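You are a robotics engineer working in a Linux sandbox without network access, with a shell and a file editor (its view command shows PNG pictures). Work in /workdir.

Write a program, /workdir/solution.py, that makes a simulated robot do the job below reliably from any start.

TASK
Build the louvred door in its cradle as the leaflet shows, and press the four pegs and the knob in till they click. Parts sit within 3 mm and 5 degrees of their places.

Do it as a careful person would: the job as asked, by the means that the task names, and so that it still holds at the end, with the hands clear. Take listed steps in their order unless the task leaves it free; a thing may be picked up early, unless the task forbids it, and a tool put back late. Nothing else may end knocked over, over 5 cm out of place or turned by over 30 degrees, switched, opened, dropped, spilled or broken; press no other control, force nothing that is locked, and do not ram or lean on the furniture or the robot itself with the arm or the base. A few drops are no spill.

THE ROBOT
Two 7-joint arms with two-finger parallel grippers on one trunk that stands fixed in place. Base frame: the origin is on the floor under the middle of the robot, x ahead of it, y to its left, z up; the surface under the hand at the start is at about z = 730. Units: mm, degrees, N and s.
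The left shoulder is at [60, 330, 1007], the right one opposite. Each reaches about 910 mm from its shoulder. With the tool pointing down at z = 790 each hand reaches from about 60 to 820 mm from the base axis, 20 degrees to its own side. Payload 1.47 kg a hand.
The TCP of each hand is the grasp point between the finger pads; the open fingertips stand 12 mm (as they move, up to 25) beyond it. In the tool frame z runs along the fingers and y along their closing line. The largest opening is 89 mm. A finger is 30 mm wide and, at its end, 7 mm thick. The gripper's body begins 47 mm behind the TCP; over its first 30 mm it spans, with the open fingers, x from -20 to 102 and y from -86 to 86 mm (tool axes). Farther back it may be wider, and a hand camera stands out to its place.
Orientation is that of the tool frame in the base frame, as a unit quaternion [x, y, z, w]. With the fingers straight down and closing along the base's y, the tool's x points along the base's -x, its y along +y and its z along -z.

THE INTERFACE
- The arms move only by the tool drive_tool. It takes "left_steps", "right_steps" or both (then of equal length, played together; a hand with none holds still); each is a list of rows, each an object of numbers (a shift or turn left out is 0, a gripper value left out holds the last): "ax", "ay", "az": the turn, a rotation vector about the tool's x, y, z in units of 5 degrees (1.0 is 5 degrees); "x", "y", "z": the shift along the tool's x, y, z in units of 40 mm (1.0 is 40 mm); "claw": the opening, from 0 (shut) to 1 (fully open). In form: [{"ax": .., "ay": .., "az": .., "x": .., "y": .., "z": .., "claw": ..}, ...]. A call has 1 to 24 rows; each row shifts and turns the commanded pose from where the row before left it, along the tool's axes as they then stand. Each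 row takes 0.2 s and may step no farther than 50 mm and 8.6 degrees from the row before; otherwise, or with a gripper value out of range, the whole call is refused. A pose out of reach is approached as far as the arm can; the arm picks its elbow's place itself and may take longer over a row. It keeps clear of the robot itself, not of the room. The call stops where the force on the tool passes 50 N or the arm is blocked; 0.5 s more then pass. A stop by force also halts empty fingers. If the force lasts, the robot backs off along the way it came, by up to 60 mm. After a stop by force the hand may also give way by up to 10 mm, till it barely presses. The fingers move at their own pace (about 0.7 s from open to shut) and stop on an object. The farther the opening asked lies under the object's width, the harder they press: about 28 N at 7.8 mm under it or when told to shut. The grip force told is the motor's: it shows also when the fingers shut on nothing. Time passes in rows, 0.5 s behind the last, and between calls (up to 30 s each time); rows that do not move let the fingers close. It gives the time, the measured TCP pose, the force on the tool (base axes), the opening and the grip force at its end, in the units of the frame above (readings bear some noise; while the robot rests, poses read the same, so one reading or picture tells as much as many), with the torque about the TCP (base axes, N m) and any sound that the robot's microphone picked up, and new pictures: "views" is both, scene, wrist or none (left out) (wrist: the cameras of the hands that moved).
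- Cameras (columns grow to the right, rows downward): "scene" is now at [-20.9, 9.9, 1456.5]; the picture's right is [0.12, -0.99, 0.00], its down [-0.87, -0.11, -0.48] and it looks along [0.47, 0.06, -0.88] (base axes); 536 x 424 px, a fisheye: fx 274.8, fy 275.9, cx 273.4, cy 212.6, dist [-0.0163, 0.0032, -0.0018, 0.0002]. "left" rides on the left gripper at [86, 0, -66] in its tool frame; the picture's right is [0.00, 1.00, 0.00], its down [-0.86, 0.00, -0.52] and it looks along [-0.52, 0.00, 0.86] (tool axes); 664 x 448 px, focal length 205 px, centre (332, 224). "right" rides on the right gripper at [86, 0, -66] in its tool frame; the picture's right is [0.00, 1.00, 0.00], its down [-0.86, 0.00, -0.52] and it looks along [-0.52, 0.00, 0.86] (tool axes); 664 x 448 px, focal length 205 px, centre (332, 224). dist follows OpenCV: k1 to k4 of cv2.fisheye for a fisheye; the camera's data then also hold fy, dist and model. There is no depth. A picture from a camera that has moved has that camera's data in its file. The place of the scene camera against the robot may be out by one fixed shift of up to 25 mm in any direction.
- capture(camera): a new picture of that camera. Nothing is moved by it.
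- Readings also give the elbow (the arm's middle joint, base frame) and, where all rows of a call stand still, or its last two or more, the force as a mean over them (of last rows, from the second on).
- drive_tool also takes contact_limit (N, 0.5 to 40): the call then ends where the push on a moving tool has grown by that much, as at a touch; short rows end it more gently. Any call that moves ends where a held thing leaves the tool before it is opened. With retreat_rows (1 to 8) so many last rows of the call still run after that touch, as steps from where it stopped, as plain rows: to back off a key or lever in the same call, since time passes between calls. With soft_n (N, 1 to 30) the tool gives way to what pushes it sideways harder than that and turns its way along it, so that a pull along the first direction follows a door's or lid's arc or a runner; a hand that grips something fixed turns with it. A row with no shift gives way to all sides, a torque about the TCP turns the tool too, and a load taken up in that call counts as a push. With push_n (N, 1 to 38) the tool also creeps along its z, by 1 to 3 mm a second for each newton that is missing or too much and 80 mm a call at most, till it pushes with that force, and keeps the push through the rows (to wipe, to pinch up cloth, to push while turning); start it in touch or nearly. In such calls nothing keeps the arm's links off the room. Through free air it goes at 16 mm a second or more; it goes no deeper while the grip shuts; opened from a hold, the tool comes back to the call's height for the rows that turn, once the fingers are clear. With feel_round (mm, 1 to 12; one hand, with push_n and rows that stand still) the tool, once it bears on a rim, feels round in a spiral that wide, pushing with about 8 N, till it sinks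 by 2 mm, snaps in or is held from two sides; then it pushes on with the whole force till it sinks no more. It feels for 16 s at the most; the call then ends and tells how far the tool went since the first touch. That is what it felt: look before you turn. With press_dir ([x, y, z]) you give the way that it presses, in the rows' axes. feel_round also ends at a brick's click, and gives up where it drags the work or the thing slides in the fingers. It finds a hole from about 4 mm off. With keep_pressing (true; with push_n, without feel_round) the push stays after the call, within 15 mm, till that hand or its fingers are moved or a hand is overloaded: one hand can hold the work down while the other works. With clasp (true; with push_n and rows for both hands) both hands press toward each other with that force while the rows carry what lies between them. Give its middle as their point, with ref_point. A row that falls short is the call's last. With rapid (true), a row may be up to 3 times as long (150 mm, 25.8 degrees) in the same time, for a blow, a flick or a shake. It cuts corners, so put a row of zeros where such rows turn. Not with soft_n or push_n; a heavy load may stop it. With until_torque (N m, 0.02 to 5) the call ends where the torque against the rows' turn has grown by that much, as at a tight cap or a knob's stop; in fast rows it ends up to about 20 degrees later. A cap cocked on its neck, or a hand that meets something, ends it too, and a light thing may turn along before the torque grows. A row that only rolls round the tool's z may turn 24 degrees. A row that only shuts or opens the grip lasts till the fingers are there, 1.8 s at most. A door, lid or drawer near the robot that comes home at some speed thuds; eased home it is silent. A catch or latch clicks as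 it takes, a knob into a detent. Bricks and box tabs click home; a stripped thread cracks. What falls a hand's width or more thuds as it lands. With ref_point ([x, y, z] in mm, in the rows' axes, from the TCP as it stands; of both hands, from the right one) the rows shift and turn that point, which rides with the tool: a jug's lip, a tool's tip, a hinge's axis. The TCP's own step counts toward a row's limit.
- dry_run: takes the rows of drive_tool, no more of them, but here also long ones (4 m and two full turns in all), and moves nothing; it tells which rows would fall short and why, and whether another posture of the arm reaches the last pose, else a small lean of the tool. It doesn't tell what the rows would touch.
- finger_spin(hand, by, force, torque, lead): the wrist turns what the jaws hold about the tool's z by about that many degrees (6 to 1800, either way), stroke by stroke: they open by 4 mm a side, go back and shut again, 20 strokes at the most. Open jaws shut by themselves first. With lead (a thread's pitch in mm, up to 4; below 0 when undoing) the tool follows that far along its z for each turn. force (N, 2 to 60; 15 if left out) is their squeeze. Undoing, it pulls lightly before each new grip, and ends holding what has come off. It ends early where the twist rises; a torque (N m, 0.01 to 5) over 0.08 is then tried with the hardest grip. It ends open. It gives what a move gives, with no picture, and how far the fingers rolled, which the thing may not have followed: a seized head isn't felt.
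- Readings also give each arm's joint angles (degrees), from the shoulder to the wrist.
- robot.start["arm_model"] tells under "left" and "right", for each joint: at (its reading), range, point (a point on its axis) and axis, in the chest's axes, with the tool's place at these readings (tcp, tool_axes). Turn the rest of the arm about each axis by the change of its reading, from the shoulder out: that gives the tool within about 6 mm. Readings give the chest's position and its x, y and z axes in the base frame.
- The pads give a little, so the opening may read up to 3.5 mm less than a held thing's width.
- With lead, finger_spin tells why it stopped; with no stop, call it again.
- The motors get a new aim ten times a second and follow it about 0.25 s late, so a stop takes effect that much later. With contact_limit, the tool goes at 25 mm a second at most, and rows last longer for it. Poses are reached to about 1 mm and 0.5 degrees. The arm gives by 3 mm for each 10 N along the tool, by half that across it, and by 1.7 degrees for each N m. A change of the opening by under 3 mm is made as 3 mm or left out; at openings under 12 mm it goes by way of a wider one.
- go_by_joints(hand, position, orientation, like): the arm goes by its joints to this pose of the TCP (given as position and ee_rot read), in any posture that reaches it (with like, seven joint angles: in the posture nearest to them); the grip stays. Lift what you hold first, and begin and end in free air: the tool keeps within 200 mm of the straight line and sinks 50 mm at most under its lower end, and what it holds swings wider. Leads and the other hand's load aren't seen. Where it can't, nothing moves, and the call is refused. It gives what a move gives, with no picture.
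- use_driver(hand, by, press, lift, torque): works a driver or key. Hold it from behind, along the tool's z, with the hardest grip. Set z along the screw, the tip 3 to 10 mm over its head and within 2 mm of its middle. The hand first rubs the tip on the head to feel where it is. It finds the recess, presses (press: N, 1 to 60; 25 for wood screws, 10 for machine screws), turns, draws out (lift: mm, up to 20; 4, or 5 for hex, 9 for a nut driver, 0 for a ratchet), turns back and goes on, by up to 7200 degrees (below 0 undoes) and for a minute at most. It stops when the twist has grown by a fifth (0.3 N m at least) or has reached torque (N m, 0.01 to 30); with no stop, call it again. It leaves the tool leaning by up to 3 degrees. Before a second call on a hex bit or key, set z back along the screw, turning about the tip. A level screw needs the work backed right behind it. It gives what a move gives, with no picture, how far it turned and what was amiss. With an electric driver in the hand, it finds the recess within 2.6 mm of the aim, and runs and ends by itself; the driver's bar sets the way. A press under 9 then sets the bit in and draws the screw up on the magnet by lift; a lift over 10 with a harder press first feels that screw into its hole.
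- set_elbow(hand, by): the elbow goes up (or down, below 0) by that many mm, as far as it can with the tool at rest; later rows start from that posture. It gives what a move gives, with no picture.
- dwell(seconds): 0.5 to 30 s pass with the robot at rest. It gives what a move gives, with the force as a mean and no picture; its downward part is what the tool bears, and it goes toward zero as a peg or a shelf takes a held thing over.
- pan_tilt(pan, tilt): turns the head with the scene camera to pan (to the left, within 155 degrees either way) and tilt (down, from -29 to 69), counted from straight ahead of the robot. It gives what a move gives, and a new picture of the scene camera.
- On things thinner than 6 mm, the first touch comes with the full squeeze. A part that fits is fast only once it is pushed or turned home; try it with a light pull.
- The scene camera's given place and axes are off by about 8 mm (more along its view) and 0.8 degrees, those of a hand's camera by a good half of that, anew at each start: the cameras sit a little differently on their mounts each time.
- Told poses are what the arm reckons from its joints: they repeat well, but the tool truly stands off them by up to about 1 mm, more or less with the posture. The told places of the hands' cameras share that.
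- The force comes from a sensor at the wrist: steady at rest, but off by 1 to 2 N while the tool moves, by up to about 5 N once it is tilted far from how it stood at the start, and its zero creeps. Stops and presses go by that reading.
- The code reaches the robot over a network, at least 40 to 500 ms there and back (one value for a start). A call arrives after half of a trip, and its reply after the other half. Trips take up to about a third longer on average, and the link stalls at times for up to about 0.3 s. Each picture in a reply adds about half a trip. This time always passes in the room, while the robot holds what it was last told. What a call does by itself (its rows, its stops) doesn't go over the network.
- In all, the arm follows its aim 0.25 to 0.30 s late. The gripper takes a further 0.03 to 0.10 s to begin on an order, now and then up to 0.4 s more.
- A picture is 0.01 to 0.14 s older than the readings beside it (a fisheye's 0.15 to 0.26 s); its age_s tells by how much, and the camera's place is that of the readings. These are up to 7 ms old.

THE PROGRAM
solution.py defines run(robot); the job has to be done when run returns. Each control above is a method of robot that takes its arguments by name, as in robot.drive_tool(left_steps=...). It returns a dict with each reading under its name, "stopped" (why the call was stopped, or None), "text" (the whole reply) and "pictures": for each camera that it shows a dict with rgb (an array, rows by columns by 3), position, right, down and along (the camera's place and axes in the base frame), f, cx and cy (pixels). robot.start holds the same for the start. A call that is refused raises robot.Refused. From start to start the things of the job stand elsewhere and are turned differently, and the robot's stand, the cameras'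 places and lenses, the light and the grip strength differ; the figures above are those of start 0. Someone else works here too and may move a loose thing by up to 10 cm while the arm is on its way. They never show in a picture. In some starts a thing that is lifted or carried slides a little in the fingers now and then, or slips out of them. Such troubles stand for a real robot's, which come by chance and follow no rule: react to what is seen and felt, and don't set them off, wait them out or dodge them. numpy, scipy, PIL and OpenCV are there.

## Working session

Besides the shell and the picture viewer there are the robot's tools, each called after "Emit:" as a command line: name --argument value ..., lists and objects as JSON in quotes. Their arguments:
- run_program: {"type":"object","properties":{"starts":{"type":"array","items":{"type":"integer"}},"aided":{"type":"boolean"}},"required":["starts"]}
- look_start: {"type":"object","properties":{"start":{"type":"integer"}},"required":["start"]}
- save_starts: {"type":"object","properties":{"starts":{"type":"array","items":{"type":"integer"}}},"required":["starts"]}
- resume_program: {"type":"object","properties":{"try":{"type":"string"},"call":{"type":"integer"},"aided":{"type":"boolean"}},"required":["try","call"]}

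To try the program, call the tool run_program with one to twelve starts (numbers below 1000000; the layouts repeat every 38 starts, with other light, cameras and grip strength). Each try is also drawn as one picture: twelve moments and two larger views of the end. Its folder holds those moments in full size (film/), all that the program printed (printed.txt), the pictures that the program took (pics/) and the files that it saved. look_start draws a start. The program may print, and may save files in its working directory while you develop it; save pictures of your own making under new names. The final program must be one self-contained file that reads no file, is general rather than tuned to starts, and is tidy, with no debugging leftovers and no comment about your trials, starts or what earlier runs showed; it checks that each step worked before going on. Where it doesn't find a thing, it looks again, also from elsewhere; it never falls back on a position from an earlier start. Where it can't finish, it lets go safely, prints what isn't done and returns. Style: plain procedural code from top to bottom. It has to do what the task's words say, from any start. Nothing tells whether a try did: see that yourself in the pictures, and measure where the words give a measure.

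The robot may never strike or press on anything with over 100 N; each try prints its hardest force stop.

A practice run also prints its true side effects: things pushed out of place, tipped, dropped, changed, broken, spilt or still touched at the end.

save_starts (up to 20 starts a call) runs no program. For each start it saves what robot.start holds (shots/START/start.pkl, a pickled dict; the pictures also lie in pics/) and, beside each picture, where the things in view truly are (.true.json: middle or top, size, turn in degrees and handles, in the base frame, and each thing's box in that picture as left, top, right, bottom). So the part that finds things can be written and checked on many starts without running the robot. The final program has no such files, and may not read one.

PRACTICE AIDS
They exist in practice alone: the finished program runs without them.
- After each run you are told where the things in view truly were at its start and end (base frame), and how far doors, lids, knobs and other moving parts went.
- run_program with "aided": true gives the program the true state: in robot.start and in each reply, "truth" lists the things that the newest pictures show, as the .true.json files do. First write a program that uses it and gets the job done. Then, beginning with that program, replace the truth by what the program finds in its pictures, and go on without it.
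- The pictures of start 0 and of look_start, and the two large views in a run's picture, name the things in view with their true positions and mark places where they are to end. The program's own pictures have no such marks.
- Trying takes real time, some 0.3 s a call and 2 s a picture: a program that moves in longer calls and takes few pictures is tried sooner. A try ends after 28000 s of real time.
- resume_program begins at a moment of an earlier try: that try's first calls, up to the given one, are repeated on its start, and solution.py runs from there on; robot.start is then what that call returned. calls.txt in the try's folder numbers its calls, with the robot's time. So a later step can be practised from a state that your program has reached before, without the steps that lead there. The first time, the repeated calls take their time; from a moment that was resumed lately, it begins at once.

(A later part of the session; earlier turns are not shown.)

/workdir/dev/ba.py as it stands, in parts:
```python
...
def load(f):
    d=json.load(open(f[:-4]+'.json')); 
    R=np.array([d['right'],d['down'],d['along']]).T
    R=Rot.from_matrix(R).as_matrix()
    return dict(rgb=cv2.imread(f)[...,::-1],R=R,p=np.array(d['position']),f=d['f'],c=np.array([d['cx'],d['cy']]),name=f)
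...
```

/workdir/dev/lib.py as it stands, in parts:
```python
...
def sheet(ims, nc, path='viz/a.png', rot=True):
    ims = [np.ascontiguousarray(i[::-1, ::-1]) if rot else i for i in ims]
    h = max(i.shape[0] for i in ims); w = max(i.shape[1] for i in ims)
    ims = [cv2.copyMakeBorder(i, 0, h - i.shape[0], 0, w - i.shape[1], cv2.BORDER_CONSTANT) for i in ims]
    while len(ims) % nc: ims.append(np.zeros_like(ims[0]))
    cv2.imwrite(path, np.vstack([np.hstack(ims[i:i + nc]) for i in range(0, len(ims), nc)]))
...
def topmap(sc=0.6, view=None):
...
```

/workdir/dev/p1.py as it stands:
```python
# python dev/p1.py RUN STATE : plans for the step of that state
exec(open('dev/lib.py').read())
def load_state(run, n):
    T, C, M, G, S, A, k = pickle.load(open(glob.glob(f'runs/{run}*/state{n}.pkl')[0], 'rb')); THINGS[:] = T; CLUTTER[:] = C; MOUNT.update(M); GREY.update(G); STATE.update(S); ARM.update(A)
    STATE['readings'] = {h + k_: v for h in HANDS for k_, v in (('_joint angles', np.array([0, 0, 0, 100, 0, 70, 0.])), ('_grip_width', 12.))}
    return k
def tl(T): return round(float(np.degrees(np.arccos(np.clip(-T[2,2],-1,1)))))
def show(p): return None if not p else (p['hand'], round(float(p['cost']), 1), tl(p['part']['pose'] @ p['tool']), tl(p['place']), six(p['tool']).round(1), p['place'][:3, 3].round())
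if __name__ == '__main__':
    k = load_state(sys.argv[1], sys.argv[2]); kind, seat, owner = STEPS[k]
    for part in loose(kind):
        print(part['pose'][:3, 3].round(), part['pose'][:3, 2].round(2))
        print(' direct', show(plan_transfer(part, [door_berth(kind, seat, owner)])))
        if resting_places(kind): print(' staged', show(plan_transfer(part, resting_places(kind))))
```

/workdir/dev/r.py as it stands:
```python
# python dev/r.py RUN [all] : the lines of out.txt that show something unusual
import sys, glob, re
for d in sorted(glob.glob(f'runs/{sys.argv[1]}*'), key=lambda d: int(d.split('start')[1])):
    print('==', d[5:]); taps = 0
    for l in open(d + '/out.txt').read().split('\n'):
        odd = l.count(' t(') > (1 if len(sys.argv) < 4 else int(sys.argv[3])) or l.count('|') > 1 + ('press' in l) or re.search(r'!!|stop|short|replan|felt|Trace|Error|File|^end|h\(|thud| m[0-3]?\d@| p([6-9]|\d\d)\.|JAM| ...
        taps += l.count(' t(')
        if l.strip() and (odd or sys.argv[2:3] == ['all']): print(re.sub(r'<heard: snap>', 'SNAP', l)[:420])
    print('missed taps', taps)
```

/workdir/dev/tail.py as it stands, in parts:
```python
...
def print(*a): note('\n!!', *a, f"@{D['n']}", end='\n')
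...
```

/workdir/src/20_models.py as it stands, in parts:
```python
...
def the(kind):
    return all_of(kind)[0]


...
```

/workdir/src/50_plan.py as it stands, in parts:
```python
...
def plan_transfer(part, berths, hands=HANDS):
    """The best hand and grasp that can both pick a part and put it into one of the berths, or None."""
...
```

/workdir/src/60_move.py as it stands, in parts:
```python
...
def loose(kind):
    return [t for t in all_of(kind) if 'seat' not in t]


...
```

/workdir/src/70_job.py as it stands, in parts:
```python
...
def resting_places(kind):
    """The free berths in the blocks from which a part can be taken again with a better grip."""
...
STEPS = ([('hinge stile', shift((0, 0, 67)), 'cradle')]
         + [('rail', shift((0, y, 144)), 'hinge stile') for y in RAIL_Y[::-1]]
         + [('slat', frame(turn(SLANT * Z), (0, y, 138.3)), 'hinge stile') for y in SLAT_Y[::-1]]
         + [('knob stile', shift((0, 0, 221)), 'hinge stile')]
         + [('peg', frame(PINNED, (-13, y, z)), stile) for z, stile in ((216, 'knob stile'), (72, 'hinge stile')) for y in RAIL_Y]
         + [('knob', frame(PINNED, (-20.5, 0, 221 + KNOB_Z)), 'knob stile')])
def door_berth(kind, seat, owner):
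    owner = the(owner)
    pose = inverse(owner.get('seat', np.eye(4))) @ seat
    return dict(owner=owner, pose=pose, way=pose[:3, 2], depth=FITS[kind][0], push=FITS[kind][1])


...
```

Emit:
run_program --starts '[0,6,7,8,9,10]' --aided true

```text
start 0: the program ran to its end; ended at 1240 s after 713 calls; force stops 0; side effects: none; picture: runs/033_start0/film.png
truly, at the start (base frame, mm): hinge stile middle [377.0, 256.0, 763.0], turned -80.0 degrees; knob stile middle [310.0, 244.0, 763.0], turned -80.0 degrees; tenoned rail middle [390.0, -70.0, 820.0], turned -90.0 degrees; tenoned rail middle [401.0, -232.0, 814.0], turned -127.0 degrees; louvre slat middle [482.0, -51.0, 808.0], turned -87.0 degrees; louvre slat middle [485.0, -111.0, 808.0], turned -87.0 degrees; louvre slat middle [488.0, -171.0, 808.0], turned -87.0 degrees; louvre slat middle [552.0, -48.0, 808.0], turned -87.0 degrees; louvre slat middle [555.0, -108.0, 808.0], turned -87.0 degrees; louvre slat middle [558.0, -168.0, 808.0], turned -87.0 degrees; louvre slat middle [622.0, -45.0, 808.0], turned -87.0 degrees; louvre slat middle [625.0, -105.0, 808.0], turned -87.0 degrees; louvre slat middle [628.0, -165.0, 808.0], turned -87.0 degrees; walnut peg middle [276.0, -133.0, 736.0], turned -87.0 degrees; walnut peg middle [279.0, -60.0, 736.0], turned -83.0 degrees; walnut peg middle [320.0, -110.0, 759.0], turned 90.0 degrees
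truly, at the end (base frame, mm): hinge stile middle [496.0, 210.0, 797.0], turned -90.0 degrees; knob stile middle [496.0, 211.0, 951.0], turned -90.0 degrees; tenoned rail middle [496.0, 361.0, 874.0], turned 90.0 degrees; tenoned rail middle [496.0, 61.0, 874.0], turned -90.0 degrees; louvre slat middle [496.0, 322.0, 868.0], turned -55.0 degrees; louvre slat middle [496.0, 238.0, 868.0], turned -55.0 degrees; louvre slat middle [496.0, 154.0, 868.0], turned -55.0 degrees; louvre slat middle [496.0, 294.0, 868.0], turned -55.0 degrees; louvre slat middle [496.0, 210.0, 868.0], turned -55.0 degrees; louvre slat middle [495.0, 126.0, 868.0], turned -55.0 degrees; louvre slat middle [496.0, 266.0, 868.0], turned -55.0 degrees; louvre slat middle [496.0, 182.0, 868.0], turned -55.0 degrees; louvre slat middle [495.0, 98.0, 868.0], turned -55.0 degrees; walnut peg middle [483.0, 361.0, 946.0], turned 90.0 degrees; walnut peg middle [483.0, 360.0, 802.0], turned 91.0 degrees; walnut peg middle [483.0, 61.0, 802.0], turned -90.0 degrees

start 6: the program ran to its end; ended at 1117 s after 727 calls; force stops 0; side effects: none; picture: runs/033_start6/film.png
truly, at the start (base frame, mm): hinge stile middle [322.0, 312.0, 763.0], turned -88.0 degrees; knob stile middle [254.0, 310.0, 763.0], turned -88.0 degrees; tenoned rail middle [340.0, 30.0, 820.0], turned -90.0 degrees; tenoned rail middle [382.0, -85.0, 750.0], turned -95.0 degrees; louvre slat middle [432.0, 16.0, 808.0], turned -88.0 degrees; louvre slat middle [433.0, -44.0, 808.0], turned -88.0 degrees; louvre slat middle [435.0, -104.0, 808.0], turned -88.0 degrees; louvre slat middle [502.0, 18.0, 808.0], turned -88.0 degrees; louvre slat middle [503.0, -42.0, 808.0], turned -88.0 degrees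; louvre slat middle [505.0, -102.0, 808.0], turned -88.0 degrees; louvre slat middle [572.0, 20.0, 808.0], turned -88.0 degrees; louvre slat middle [573.0, -40.0, 808.0], turned -88.0 degrees; louvre slat middle [575.0, -100.0, 808.0], turned -88.0 degrees; walnut peg middle [228.0, 35.0, 736.0], turned 68.0 degrees; walnut peg middle [226.0, -66.0, 736.0], turned -77.0 degrees; walnut peg middle [270.0, -10.0, 759.0], turned 90.0 degrees
truly, at the end (base frame, mm): hinge stile middle [445.0, 309.0, 797.0], turned -90.0 degrees; knob stile middle [445.0, 309.0, 951.0], turned -90.0 degrees; tenoned rail middle [446.0, 459.0, 874.0], turned 90.0 degrees; tenoned rail middle [445.0, 159.0, 874.0], turned 90.0 degrees; louvre slat middle [446.0, 421.0, 868.0], turned -55.0 degrees; louvre slat middle [446.0, 337.0, 868.0], turned -55.0 degrees; louvre slat middle [446.0, 253.0, 868.0], turned -55.0 degrees; louvre slat middle [446.0, 393.0, 868.0], turned -55.0 degrees; louvre slat middle [446.0, 309.0, 868.0], turned -55.0 degrees; louvre slat middle [446.0, 225.0, 868.0], turned -55.0 degrees; louvre slat middle [446.0, 365.0, 868.0], turned -55.0 degrees; louvre slat middle [446.0, 281.0, 868.0], turned -55.0 degrees; louvre slat middle [446.0, 197.0, 868.0], turned -55.0 degrees; walnut peg middle [433.0, 459.0, 802.0], turned 90.0 degrees; walnut peg middle [433.0, 159.0, 802.0], turned -90.0 degrees; walnut peg middle [432.0, 459.0, 946.0], turned 90.0 degrees

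start 7: the program ran to its end; ended at 931 s after 555 calls; force stops 0; side effects: none; picture: runs/033_start7/film.png
truly, at the start (base frame, mm): hinge stile middle [475.0, 148.0, 763.0], turned -81.0 degrees; knob stile middle [408.0, 137.0, 763.0], turned -81.0 degrees; tenoned rail middle [415.0, -124.0, 820.0], turned 0.0 degrees; tenoned rail middle [469.0, -267.0, 744.0], turned 81.0 degrees; louvre slat middle [580.0, -105.0, 808.0], turned -90.0 degrees; louvre slat middle [580.0, -165.0, 808.0], turned -90.0 degrees; louvre slat middle [580.0, -225.0, 808.0], turned -90.0 degrees; louvre slat middle [650.0, -105.0, 808.0], turned -90.0 degrees; louvre slat middle [650.0, -165.0, 808.0], turned -90.0 degrees; louvre slat middle [650.0, -225.0, 808.0], turned -90.0 degrees; louvre slat middle [720.0, -105.0, 808.0], turned -90.0 degrees; louvre slat middle [720.0, -165.0, 808.0], turned -90.0 degrees; louvre slat middle [720.0, -225.0, 808.0], turned -90.0 degrees; walnut peg middle [388.0, -79.0, 736.0], turned 153.0 degrees; walnut peg middle [381.0, -244.0, 736.0], turned -106.0 degrees; walnut peg middle [490.0, -125.0, 759.0], turned 86.0 degrees
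truly, at the end (base frame, mm): hinge stile middle [597.0, 161.0, 797.0], turned -91.0 degrees; knob stile middle [408.0, 137.0, 763.0], turned -81.0 degrees; tenoned rail middle [599.0, 311.0, 874.0], turned 89.0 degrees; tenoned rail middle [596.0, 11.0, 874.0], turned -91.0 degrees; louvre slat middle [599.0, 273.0, 868.0], turned 124.0 degrees; louvre slat middle [598.0, 189.0, 868.0], turned -56.0 degrees; louvre slat middle [597.0, 105.0, 868.0], turned -56.0 degrees; louvre slat middle [598.0, 245.0, 868.0], turned -56.0 degrees; louvre slat middle [597.0, 161.0, 868.0], turned -56.0 degrees; louvre slat middle [596.0, 77.0, 868.0], turned -56.0 degrees; louvre slat middle [598.0, 217.0, 868.0], turned -56.0 degrees; louvre slat middle [597.0, 133.0, 868.0], turned -56.0 degrees; louvre slat middle [554.0, -168.0, 763.0], turned -85.0 degrees; walnut peg middle [388.0, -79.0, 736.0], turned 153.0 degrees; walnut peg middle [381.0, -244.0, 736.0], turned -106.0 degrees; walnut peg middle [490.0, -125.0, 759.0], turned 86.0 degrees

start 8: the program ran to its end; ended at 1403 s after 908 calls; force stops 0; side effects: none; picture: runs/033_start8/film.png
truly, at the start (base frame, mm): hinge stile middle [331.0, 203.0, 763.0], turned -96.0 degrees; knob stile middle [263.0, 210.0, 763.0], turned -96.0 degrees; tenoned rail middle [340.0, -120.0, 820.0], turned -90.0 degrees; tenoned rail middle [340.0, -200.0, 820.0], turned -90.0 degrees; louvre slat middle [422.0, -145.0, 808.0], turned -82.0 degrees; louvre slat middle [431.0, -204.0, 808.0], turned -82.0 degrees; louvre slat middle [439.0, -264.0, 808.0], turned -82.0 degrees; louvre slat middle [491.0, -135.0, 808.0], turned -82.0 degrees; louvre slat middle [500.0, -194.0, 808.0], turned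 -82.0 degrees; louvre slat middle [508.0, -254.0, 808.0], turned -82.0 degrees; louvre slat middle [561.0, -125.0, 808.0], turned -82.0 degrees; louvre slat middle [569.0, -185.0, 808.0], turned -82.0 degrees; louvre slat middle [578.0, -244.0, 808.0], turned -82.0 degrees; walnut peg middle [219.0, -144.0, 736.0], turned 37.0 degrees; walnut peg middle [232.0, -219.0, 736.0], turned -88.0 degrees; walnut peg middle [273.0, -286.0, 736.0], turned -167.0 degrees
truly, at the end (base frame, mm): hinge stile middle [446.0, 161.0, 797.0], turned -90.0 degrees; knob stile middle [446.0, 161.0, 951.0], turned -90.0 degrees; tenoned rail middle [446.0, 311.0, 874.0], turned 90.0 degrees; tenoned rail middle [446.0, 11.0, 874.0], turned -90.0 degrees; louvre slat middle [446.0, 273.0, 868.0], turned -55.0 degrees; louvre slat middle [446.0, 188.0, 868.0], turned -55.0 degrees; louvre slat middle [446.0, 105.0, 868.0], turned -55.0 degrees; louvre slat middle [446.0, 245.0, 868.0], turned -55.0 degrees; louvre slat middle [446.0, 160.0, 868.0], turned -55.0 degrees; louvre slat middle [446.0, 77.0, 868.0], turned -55.0 degrees; louvre slat middle [446.0, 217.0, 868.0], turned -55.0 degrees; louvre slat middle [446.0, 132.0, 868.0], turned -55.0 degrees; louvre slat middle [446.0, 49.0, 868.0], turned -55.0 degrees; walnut peg middle [433.0, 311.0, 802.0], turned 92.0 degrees; white knob middle [270.0, -236.0, 766.0], turned 90.0 degrees; cork block middle [335.0, -489.0, 765.0], turned -90.0 degrees

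start 9: the program ran to its end; ended at 1102 s after 701 calls; force stops 0; side effects: none; picture: runs/033_start9/film.png
truly, at the start (base frame, mm): hinge stile middle [363.0, 242.0, 763.0], turned -87.0 degrees; knob stile middle [295.0, 238.0, 763.0], turned -87.0 degrees; tenoned rail middle [390.0, -20.0, 820.0], turned -90.0 degrees; tenoned rail middle [390.0, -100.0, 820.0], turned -90.0 degrees; louvre slat middle [486.0, -16.0, 808.0], turned -90.0 degrees; louvre slat middle [486.0, -76.0, 808.0], turned -90.0 degrees; louvre slat middle [486.0, -136.0, 808.0], turned -90.0 degrees; louvre slat middle [556.0, -17.0, 808.0], turned -90.0 degrees; louvre slat middle [556.0, -77.0, 808.0], turned -90.0 degrees; louvre slat middle [556.0, -137.0, 808.0], turned -90.0 degrees; louvre slat middle [626.0, -17.0, 808.0], turned -90.0 degrees; louvre slat middle [626.0, -77.0, 808.0], turned -90.0 degrees; louvre slat middle [626.0, -137.0, 808.0], turned -90.0 degrees; walnut peg middle [431.0, -35.0, 736.0], turned 25.0 degrees; walnut peg middle [285.0, -17.0, 736.0], turned 92.0 degrees; walnut peg middle [387.0, -186.0, 736.0], turned 66.0 degrees
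truly, at the end (base frame, mm): hinge stile middle [495.0, 261.0, 797.0], turned -90.0 degrees; knob stile middle [495.0, 261.0, 951.0], turned -90.0 degrees; tenoned rail middle [495.0, 411.0, 874.0], turned -90.0 degrees; tenoned rail middle [495.0, 111.0, 874.0], turned -90.0 degrees; louvre slat middle [495.0, 372.0, 868.0], turned -55.0 degrees; louvre slat middle [495.0, 288.0, 868.0], turned -55.0 degrees; louvre slat middle [495.0, 205.0, 868.0], turned -55.0 degrees; louvre slat middle [495.0, 344.0, 868.0], turned -55.0 degrees; louvre slat middle [495.0, 261.0, 868.0], turned -55.0 degrees; louvre slat middle [495.0, 177.0, 868.0], turned -55.0 degrees; louvre slat middle [495.0, 316.0, 868.0], turned -55.0 degrees; louvre slat middle [495.0, 232.0, 868.0], turned -55.0 degrees; louvre slat middle [495.0, 149.0, 868.0], turned -55.0 degrees; walnut peg middle [482.0, 411.0, 946.0], turned 90.0 degrees; walnut peg middle [482.0, 111.0, 946.0], turned 91.0 degrees; white knob middle [320.0, -136.0, 766.0], turned 90.0 degrees

start 10: the program ran to its end; ended at 1439 s after 730 calls; force stops 0; side effects: fin brush tipped; fin brush was pushed out of place; picture: runs/033_start10/film.png
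truly, at the start (base frame, mm): hinge stile middle [367.0, 249.0, 763.0], turned -88.0 degrees; knob stile middle [299.0, 247.0, 763.0], turned -88.0 degrees; tenoned rail middle [390.0, -20.0, 820.0], turned -90.0 degrees; tenoned rail middle [390.0, -100.0, 820.0], turned -90.0 degrees; louvre slat middle [480.0, -5.0, 808.0], turned -90.0 degrees; louvre slat middle [480.0, -65.0, 808.0], turned -90.0 degrees; louvre slat middle [480.0, -125.0, 808.0], turned -90.0 degrees; louvre slat middle [550.0, -5.0, 808.0], turned -90.0 degrees; louvre slat middle [550.0, -65.0, 808.0], turned -90.0 degrees; louvre slat middle [550.0, -125.0, 808.0], turned -90.0 degrees; louvre slat middle [620.0, -5.0, 808.0], turned -90.0 degrees; louvre slat middle [620.0, -65.0, 808.0], turned -90.0 degrees; louvre slat middle [620.0, -125.0, 808.0], turned -90.0 degrees; walnut peg middle [278.0, -47.0, 736.0], turned 88.0 degrees; walnut peg middle [426.0, -74.0, 736.0], turned 81.0 degrees; walnut peg middle [405.0, -169.0, 736.0], turned -152.0 degrees
truly, at the end (base frame, mm): hinge stile middle [495.0, 261.0, 797.0], turned -90.0 degrees; knob stile middle [496.0, 260.0, 951.0], turned -90.0 degrees; tenoned rail middle [496.0, 411.0, 874.0], turned -90.0 degrees; tenoned rail middle [496.0, 110.0, 874.0], turned -90.0 degrees; louvre slat middle [496.0, 372.0, 868.0], turned -55.0 degrees; louvre slat middle [496.0, 288.0, 868.0], turned -55.0 degrees; louvre slat middle [496.0, 176.0, 868.0], turned -55.0 degrees; louvre slat middle [496.0, 345.0, 868.0], turned -55.0 degrees; louvre slat middle [495.0, 261.0, 868.0], turned -55.0 degrees; louvre slat middle [496.0, 204.0, 868.0], turned -55.0 degrees; louvre slat middle [495.0, 317.0, 868.0], turned -55.0 degrees;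 louvre slat middle [495.0, 232.0, 868.0], turned -55.0 degrees; louvre slat middle [496.0, 149.0, 868.0], turned -55.0 degrees; walnut peg middle [483.0, 410.0, 946.0], turned 90.0 degrees; white knob middle [320.0, -135.0, 766.0], turned 90.0 degrees; green stain bottle middle [310.0, -497.0, 770.0], turned -90.0 degrees
```

```bash
cd /workdir && python dev/r.py 033
```

```text
== 033_start0
close peg:3 [52, 54, 51] | R c9 w12 t31>60 d0.9 m57@416 g12.4 ~(0.4 -0.0 3.0) t(0.5 0.2 3.0) ~(-0.2 0.4 2.8) t(-0.0 0.4 2.8) ~(-1.2 -0.2 9.9) T(-1.0 0.1 15.5) | press SNAP R t0 w65.2/28 t=779
14 peg@462 | L c10 w42 t0>0 d43.9 m61@467 replan | L c8 w42 t0>0 d1.9 m69@470 g42.0 T(2.2 -0.3 0.0) | L c8 w12 t0>30 d42.3 m83@493 replan | L c8 w12 t0>45 d0.5 m79@496 g12.0 ~(0.1 0.4 10.3) T(0.3 0.3 16.4) | press SNAP L t0 w65.2/28 t=910
15 peg@529 | L c10 w42 t0>0 d44.8 m82@533 replan | L c9 w42 t0>0 d0.2 m83@536 g42.0 T(0.5 0.2 -0.4) | L c11 w12 t0>45 d3.3 m72@559 g12.4 ~(-0.3 -0.3 8.9) T(-0.6 -0.2 13.9) | press SNAP L t50 w66.4/28 t=1020
16 peg@590 close  [77] | R c10 w42 t0>0 d0.8 m86@611 g42.0 T(1.3 0.6 0.4) | L c12 w12 t0>45 d3.6 m76@635 g12.0 ~(-0.4 -0.1 8.8) T(-0.6 -0.1 14.1) | press SNAP L t70 w66.4/28 t=1162
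end t=1240 real=2796 cpu=121 looks=153
missed taps 3
== 033_start6
0 hinge s@36 | R c6 w28 t15>15 d1.1 m69@40 g28.1 ~(0.8 -0.5 6.6)(0.4 -0.1 -0.1) <feel  it sank and bears again, or i> T(0.4 -1.9 12.9)(1.6 -0.2 -0.1) p-0.8 m78@63 t=114
2 rail@89 | L c20 w28 t15>75 d0.9 m86@93 g28.1 T(0.0 0.0 15.7) | L c5 w40 t15>15 d2.0 m83@116 g39.9 T(-0.2 -0.2 14.9) p-1.5 m82@137 t=228
12 knob st@359 | R c6 w28 t30>30 d0.8 m82@363 g28.1 ~(0.4 0.5 21.7)(0.4 -0.1 0.0) <feel > T(0.4 1.5 22.7)(0.5 -0.1 2.2) short7@387 p-0.8 m70@388 t=587
14 peg@475 | L c12 w12 t44>60 d1.6 m75@480 g11.9 s40@491 h(-0.7 -0.3 -12.8)@493 t(0.7 0.0 1.3) t(-0.1 -0.4 1.4) t(-0.6 -1.1 1.3) t(1.2 1.1 1.5) h(0.7 0.2 12.8)@512 s40@512 h(-0.7 -0.3 -12.8)@514 s35@516 t(0.4 -0.0 1.5) t(-0.3 0.4 1.7) t(1.3 -0.4 1.6) t(-2.3 -2.3 1.7) t(2.7 2.6 1.7) h(0.7 0.2 12.7)@539 s40@539 s39@541 h(-0.6 -0.0 -12.8)@543 t(-0.2 -0.2 1.4) t(0.9 2.4 1.4) t(0.2 -2.0 1.4) t(-2.7 -0.7 1.6) t(2.1 1.1 1.6
15 peg@587 | L c10 w42 t0>0 d0.5 m70@591 g41.9 T(0.8 -0.2 -0.3) | L c11 w12 t0>45 d2.3 m82@616 g12.5 h(-0.7 1.0 -4.7)@631 ~(0.3 0.1 8.9) T(-0.5 0.5 14.4) | press SNAP L t50 w66.3/25 t=989
end t=1116 real=2604 cpu=110 looks=148
missed taps 14
== 033_start7
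survey t=58 cpu=26 cradle(595.5 161.0) peg:2
1 rail@64 | L c4 w40 t15>15 d1.7 m52@68 g40.0 h(-2.3 6.2 3.7)@79 ~(-0.3 -0.0 3.9) t(-0.3 -0.1 3.9) ~(-0.4 -0.0 3.8) t(-0.4 -0.0 3.8) ~(1.7 -0.9 3.1) t(1.4 -0.9 3.2) short3@100 ~(0.9 0.0 3.8) t(0.9 0.0 3.8) ~(-0.2 -0.0 4.5) t(-0.2 -0.1 4.5) ~(-0.1 -1.4 4.5) t(0.2 -1.4 4.5) ~(-0.5 1.3 4.4) t(-0.8 1.3 4.4) ~(3.9 -1.3 3.2) t(3.3 -1.3 3.4) ~(-2.9 -1.0 4.3) t(-2.6 -1.0 4.3) ~(-1.0 0.2 4.7) t(-0.9 0.1 4.7) ~(-1.2 -1.3 4.7) 
2 rail@200 | L c9 w40 t15>75 d2.3 m69@204 g40.0 [refused@214 it found no way there; nothing] T(-0.2 -0.0 14.4) p-1.3 m76@228 t=375
10 slat@416 | R c7 w30 t15>15 d1.7 m84@420 g30.0 h(1.5 0.6 -2.4)@430 h(-2.3 -0.5 4.3)@432 h(2.2 0.5 -5.5)@434 t(1.2 0.4 -3.7) h(-1.4 -0.2 4.6)@443 h(1.7 0.5 -2.9)@447 felt(-0.6 1.8) t(2.1 -0.0 -1.3) t(0.9 -0.5 -0.3) T(-0.3 0.3 11.4) p5.1 m76@467 t=742
11 slat@467 | R c5 w6 t15>15 d3.4 m82@471 g6.0 [stop@479 stopped (right hand): the held thing left the tool; the comm] 
!! slat: the slat slipped out @479
survey t=828 cpu=18 cradle(598.2 161.9) peg:2
!! slat: no way to grip a slat @517
survey t=909 cpu=18 cradle(597.9 161.8) peg:2
!! slat: no way to grip a slat @554
!! Not done: slat, knob stile, peg, peg, peg, peg, knob @554
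end t=931 real=2002 cpu=93 looks=107
missed taps 18
== 033_start8
survey t=50 cpu=24 cradle(445.1 160.1) peg:2
4 slat@142 | L c5 w6 t0>0 d0.8 m69@145 g6.0 h(-1.7 0.7 0.8)@159 ~(0.3 -0.1 2.8) T(0.3 0.2 10.9) p-0.6 m66@166 t=258
12 knob st@340 | R c5 w28 t15>15 d0.4 m89@344 g27.9 h(-0.9 3.7 0.1)@355 h(0.8 -3.2 -0.5)@357 T(0.3 -0.2 24.9)(-0.3 -0.0 -0.1) p-1.5 m81@366 t=531
close peg:3 [52, 75, 59] | L c10 w12 t46>45 d1.5 m63@421 g12.3 [refused@431 it found no way there; nothing] [refused@433 it found no way there; nothing] [refused@434 it found no way there; nothing] [refused@435 it found no way there; nothing] [refused@437 it found no way there; nothing] 
!! peg: the arm found no way @437
survey t=703 cpu=12 cradle(445.2 159.8) peg:3
15 peg@605 | L c102 w12 t0>45 d1.4 m77@609 g12.3 h(-2.6 3.1 -3.4)@625 ~(-1.1 0.2 9.6) t(-1.0 0.2 10.2) ~(-1.0 0.0 9.6) t(-0.9 0.1 10.0) ~(-1.0 0.5 10.9) t(-1.2 0.4 11.0) ~(1.2 -1.8 3.0) t(1.5 -1.7 3.0) h(2.5 -3.0 3.6)@646 h(-2.5 2.9 -3.7)@650 ~(-0.8 0.2 10.1) ~(-0.9 -0.0 11.0) t(-1.0 0.1 11.0) ~(-0.3 0.5 9.3) ~(-0.9 0.4 11.5) t(-0.7 0.4 11.7) ~(-0.7 -0.9 3.9) ~(-0.4 0.1 10.4) t(-0.4 0.0 10.6) ~(-2.4 2.4 4.3) t(-2.3 2
!! peg: the peg would not go in @749
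16 peg@847 | L c45 w42 t0>0 d1.2 m68@851 g42.0 T(0.8 -0.3 0.1) | L c11 w12 t0>45 d2.9 m79@873 g12.3 ~(-0.8 -0.6 9.3) T(-0.4 -0.2 15.2) | press SNAP L t70 w66.4/28 t=1395
!! knob: no free path @907
!! Not done: knob @907
end t=1403 real=3360 cpu=162 looks=195
missed taps 20
== 033_start9
survey t=49 cpu=24 cradle(494.9 260.7) peg:2
2 rail@83 | L c5 w40 t15>15 d3.6 m55@87 g40.0 h(-4.6 12.0 -1.0)@95 T(-0.1 0.6 14.5) p-2.4 m57@108 t=181
close peg:2 [76, 74] | L c15 w42 t0>0 d1.5 m72@408 g42.0 T(1.0 -0.7 0.4) | R c8 w12 t0>0 d2.7 m79@432 g12.0 ~(-1.0 -0.3 11.2) T(-0.6 -0.1 15.3) | press SNAP R t1 w65.2/28 t=703
14 peg@461 | R c57 w12 t0>0 d1.3 m83@464 g12.3 T(1.4 0.3 0.8) | L c9 w12 t0>15 d3.4 m82@488 g12.0 ~(-0.0 -0.6 10.8) T(-0.1 -0.2 15.9) | press SNAP L t1 w65.2/28 t=802
15 peg@520 close  [71, 48] | R c29 w42 t0>0 d0.9 m70@538 g42.0 T(1.5 -0.1 0.3) | L c11 w12 t0>45 d2.4 m68@562 g12.3 ~(-0.5 -0.5 9.5) T(-0.4 -0.6 14.9) | press SNAP L t50 w66.4/28 t=916
!! peg: no way to grip a peg @592
!! peg: no way to grip a peg @647
!! peg: no way to grip a peg @700
!! Not done: peg, knob @700
end t=1102 real=2535 cpu=138 looks=174
missed taps 1
== 033_start10
survey t=60 cpu=23 cradle(495.2 260.5) peg:2
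7 slat@208 | L c5 w6 t0>0 d4.1 m52@212 g5.9 h(-1.0 0.0 2.2)@223 T(0.1 0.7 10.5) p1.1 m64@234 t=434
9 slat@256 | L c5 w6 t0>0 d14.1 m45@260 replan | L c5 w6 t1>0 d14.3 m38@263 replan | L c6 w6 t15>15 d2.7 m48@266 g5.9 T(-0.3 -0.5 11.0) p4.9 m64@286 t=522
10 slat@286 | L c5 w6 t15>15 d5.0 m36@290 
!! slat: the slat was missed @294
survey t=602 cpu=12 cradle(495.0 260.3) peg:3
12 knob st@388 | R c6 w28 t30>30 d0.8 m88@392 g28.1 ~(0.2 0.3 -6.1)(0.4 -0.2 -0.0) <feel > t(0.9 3.0 -6.3)(0.4 -0.3 -0.9) short7@412 h(-2.7 4.9 0.2)@414 ~(0.4 0.8 -1.0)(0.7 -0.3 0.1) <feel > t(-1.1 0.5 -0.7)(0.7 -0.0 -1.5) short6@427 short4@428 T(0.3 -1.0 23.9)(0.5 -0.1 -0.1) p-1.2 m82@440 t=834
close peg:3 [82, 80, 60] | R c9 w42 t0>0 d1.3 m86@493 g42.1 T(1.1 -0.0 0.3) | L c8 w12 t0>0 d2.3 m77@518 g12.4 ~(-0.7 -0.1 12.0) T(-0.2 0.2 15.2) | press SNAP L t1 w65.1/27 t=1046
14 peg@547 | L c68 w12 t0>0 d0.7 m66@550 short19@551 
!! peg: the hand was held up @551
survey t=1131 cpu=9 cradle(495.4 260.5) peg:3
14 peg@589 close  [79, 66, 59] | L c38 w12 t0>0 d0.6 m64@609 g12.4 T(2.0 -0.4 -0.3) | L c8 w12 t0>15 d1.6 m73@632 g11.9 s39@640 ~(-0.4 -0.5 11.3) T(-0.1 -0.8 15.2) | press SNAP L t0 w65.1/28 t=1302
15 peg@667 | R c11 w42 t0>0 d1.6 m77@671 g42.1 h(-2.6 3.2 -0.1)@682 h(1.4 1.5 -30.0)@684 h(1.3 -4.8 30.1)@686 T(1.0 -0.8 -0.4) | R c12 w12 t0>45 d0.7 m81@695 g12.4 [refused@704 it found no way there; nothing] ~(-0.5 -0.0 4.3) ~(-1.0 0.5 10.1) T(-0.9 0.4 14.3) | press SNAP R t50 w66.4/28 t=1428
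!! peg: no way to grip a peg @729
!! Not done: peg, knob @729
end t=1438 real=3342 cpu=151 looks=172
missed taps 3
```

```bash
cd /workdir && ls shots | wc -l; ls shots/9 shots/9/pics; python - <<'E'
import json,glob,numpy as np
for s in range(38):
    T={}
    for f in glob.glob(f'shots/{s}/**/*.true.json',recursive=True):
        d=json.load(open(f)); d=d if isinstance(d,list) else d.get('things',d)
        for t in d: T[(t['name'],tuple(t['centre']))]=t
    T=list(T.values()); sl=np.array([t['centre'] for t in T if 'slat' in t['name']]); k=[t for t in T if 'knob' in t['name'] and 'stile' not in t['name']]
    r=[t for t in T if 'rail' in t['name'] and t['centre'][2]==820 and abs(abs(t['yaw'])-90)<1]
    x0=r[0]['centre'][0]-35 if r else 0
    print(s, f'front{sl[:,0].min():.0f} gap{np.sort(sl[:,0])[:3].mean()-30-x0-60:.0f}', [(int(t['centre'][0]-x0), int(t['centre'][1]), int(t['yaw'])) for t in T if 'peg' in t['name'] and t['centre'][2]<745 and t['centre'][0]-x0>55], end='; ')
E
```

```text
38
shots/9:
pics
start.pkl

shots/9/pics:
000_left.json
000_left.png
000_left.true.json
000_right.json
000_right.png
000_right.true.json
000_scene.json
000_scene.png
000_scene.true.json
0 front482 gap40 []; 1 front580 gap35 [(58, -49, -42)]; 2 front428 gap38 []; 3 front438 gap45 [(73, -79, -99)]; 4 front413 gap20 []; 5 front530 gap35 [(74, 5, -93)]; 6 front432 gap38 []; 7 front580 gap490 [(388, -79, 153), (381, -244, -106)]; 8 front422 gap36 []; 9 front486 gap41 [(76, -35, 25)]; 10 front480 gap35 [(71, -74, 81)]; 11 front475 gap37 []; 12 front475 gap30 []; 13 front415 gap25 []; 14 front484 gap40 [(73, 25, -117), (57, -177, 168)]; 15 front522 gap432 [(332, -116, 137)]; 16 front435 gap41 []; 17 front581 gap40 [(66, 32, -171)]; 18 front532 gap40 []; 19 front533 gap445 [(476, -306, -155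), (377, -339, -94)]; 20 front478 gap39 []; 21 front414 gap20 []; 22 front530 gap35 [(73, -12, -103)]; 23 front480 gap35 [(71, -77, 77)]; 24 front438 gap45 [(74, -35, 90)]; 25 front522 gap36 []; 26 front430 gap35 [(76, 64, -88)]; 27 front573 gap35 []; 28 front530 gap35 [(74, 20, 78)]; 29 front518 gap27 []; 30 front538 gap43 [(75, -66, -84)]; 31 front580 gap35 []; 32 front483 gap42 []; 33 front491 gap46 [(71, -34, -94)]; 34 front468 gap29 []; 35 front530 gap35 [(75, -82, 78)]; 36 front421 gap31 []; 37 front523 gap32 []; 
```

```bash
cd /workdir && cat > dev/p6.py <<'E'
# python dev/p6.py RUN n RUN n ... : maps and plans
exec(open('dev/p1.py').read().split("if __name__")[0])
ims=[]
for run,n in zip(sys.argv[1::2],sys.argv[2::2]):
    k=load_state(run,n); kind,seat,owner=STEPS[k]; c=the('rail block')['pose'][:3,3]; im=topmap(1.0); x,y=int(710-c[1]),int(920-c[0])
    for part in loose(kind):
        a=plan_transfer(part,[door_berth(kind,seat,owner)]); b=plan_transfer(part,resting_places(kind))
        print(run,n,(part['pose'][:3,3]-c).round(),a and show(a)[:4],b and show(b)[:4])
    ims.append(im[y-300:y+150,max(0,x-560):max(0,x-560)+800])
sheet(ims,2,rot=False)
E
ls runs/033_start8/state[6-9]* runs/033_start10/state[5-7]* runs/033_start9/state[4-7]* | sed 's/.*_//' | tr '\n' ' '; python dev/p6.py 033_start8 605 033_start10 551t 033_start10 589 033_start9 461
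```

```text
start10/state547.pkl start10/state551t.pkl start10/state589.pkl start10/state63.pkl start10/state667.pkl start10/state729.pkl start10/state729t.pkl start8/state605.pkl start8/state64.pkl start8/state749t.pkl start8/state798.pkl start8/state847.pkl start8/state90.pkl start8/state907.pkl start8/state907t.pkl start9/state461.pkl start9/state520.pkl start9/state59.pkl start9/state592.pkl start9/state592t.pkl start9/state633.pkl start9/state647t.pkl start9/state686.pkl start9/state700t.pkl 033_start8 605 [ -32. -127.    6.] ('left', 102.1, 64, 45) None
033_start10 551t [  51. -110.    5.] None ('left', 67.8, 170, 0)
033_start10 551t [   4. -124.    5.] ('left', 95.8, 180, 60) ('left', 68.1, 0, 0)
033_start10 589 [   4. -126.    6.] ('left', 61.2, 77, 15) ('right', 10.0, 167, 0)
033_start10 589 [ 71. -15.   6.] None None
033_start9 461 [  32. -126.    6.] ('left', 74.9, 116, 15) ('right', 56.4, 116, 0)
```

View /workdir/viz/a.png

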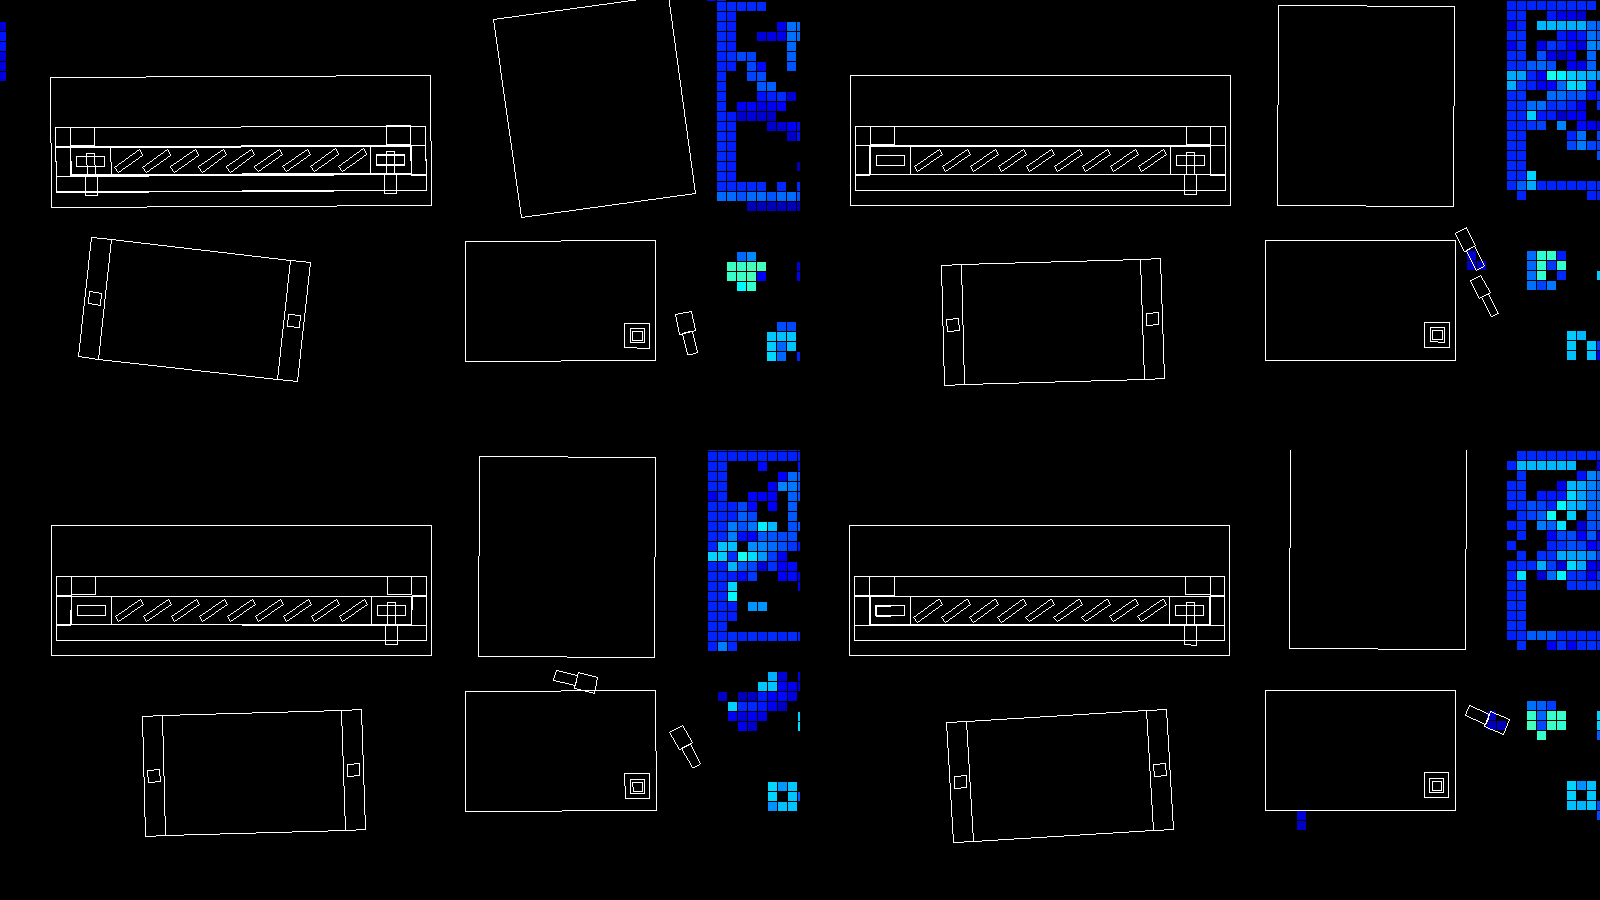

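```bash
cd /workdir; wc -l src/*; ls dev; ls runs | tail -15; nproc
```

```text
   88 src/10_head.py
  228 src/20_models.py
  188 src/30_vision.py
  371 src/40_find.py
  313 src/50_plan.py
  206 src/60_move.py
  432 src/70_job.py
 1826 total
acc.pkl
ba.py
base0.py
base1.py
build.py
c0.pkl
c1.pkl
c1.py
c15.pkl
c17.pkl
c18.pkl
c19.pkl
c23.pkl
c30.pkl
c33.pkl
c35.pkl
c6.pkl
c7.pkl
dump.py
e1.py
e10.py
e11.py
e12.py
e13.py
e14.py
e15.py
e16.py
e2.py
e3.py
e4.py
e5.py
e6.py
e7.py
e8.py
e9.py
e9lib.py
fake.py
g1.py
g2.py
g2.sh
g3.py
g4.py
g5.py
g6.py
keep.pkl
kin0.py
lib.py
m1.py
m2.py
m3.py
m4.py
m5.py
m6.py
m7.py
p1.py
p2.py
p3.py
p4.py
p5.py
p6.py
pegcases.pkl
r.py
s1.py
sheet.py
sheet2.py
slides.py
t1.py
t10.py
t2.py
t3.py
t4.py
t5.py
t6.py
t7.py
t8.py
t9.py
tail.py
up.py
v1.py
v2.py
v3.py
v4.py
v5.py
v6.py
v7.py
vis0.py
w0.pkl
w1.pkl
w15.pkl
w17.pkl
w18.pkl
w19.pkl
w23.pkl
w30.pkl
w33.pkl
w35.pkl
w6.pkl
w7.pkl
x1.py
x2.py
x_pic.pkl
x_tcp.pkl
xc.pkl
xr.pkl
029_start1
030_start1
031_start1
032_start0
032_start2
032_start3
032_start4
032_start5
032_start6
033_start0
033_start10
033_start6
033_start7
033_start8
033_start9
2
```

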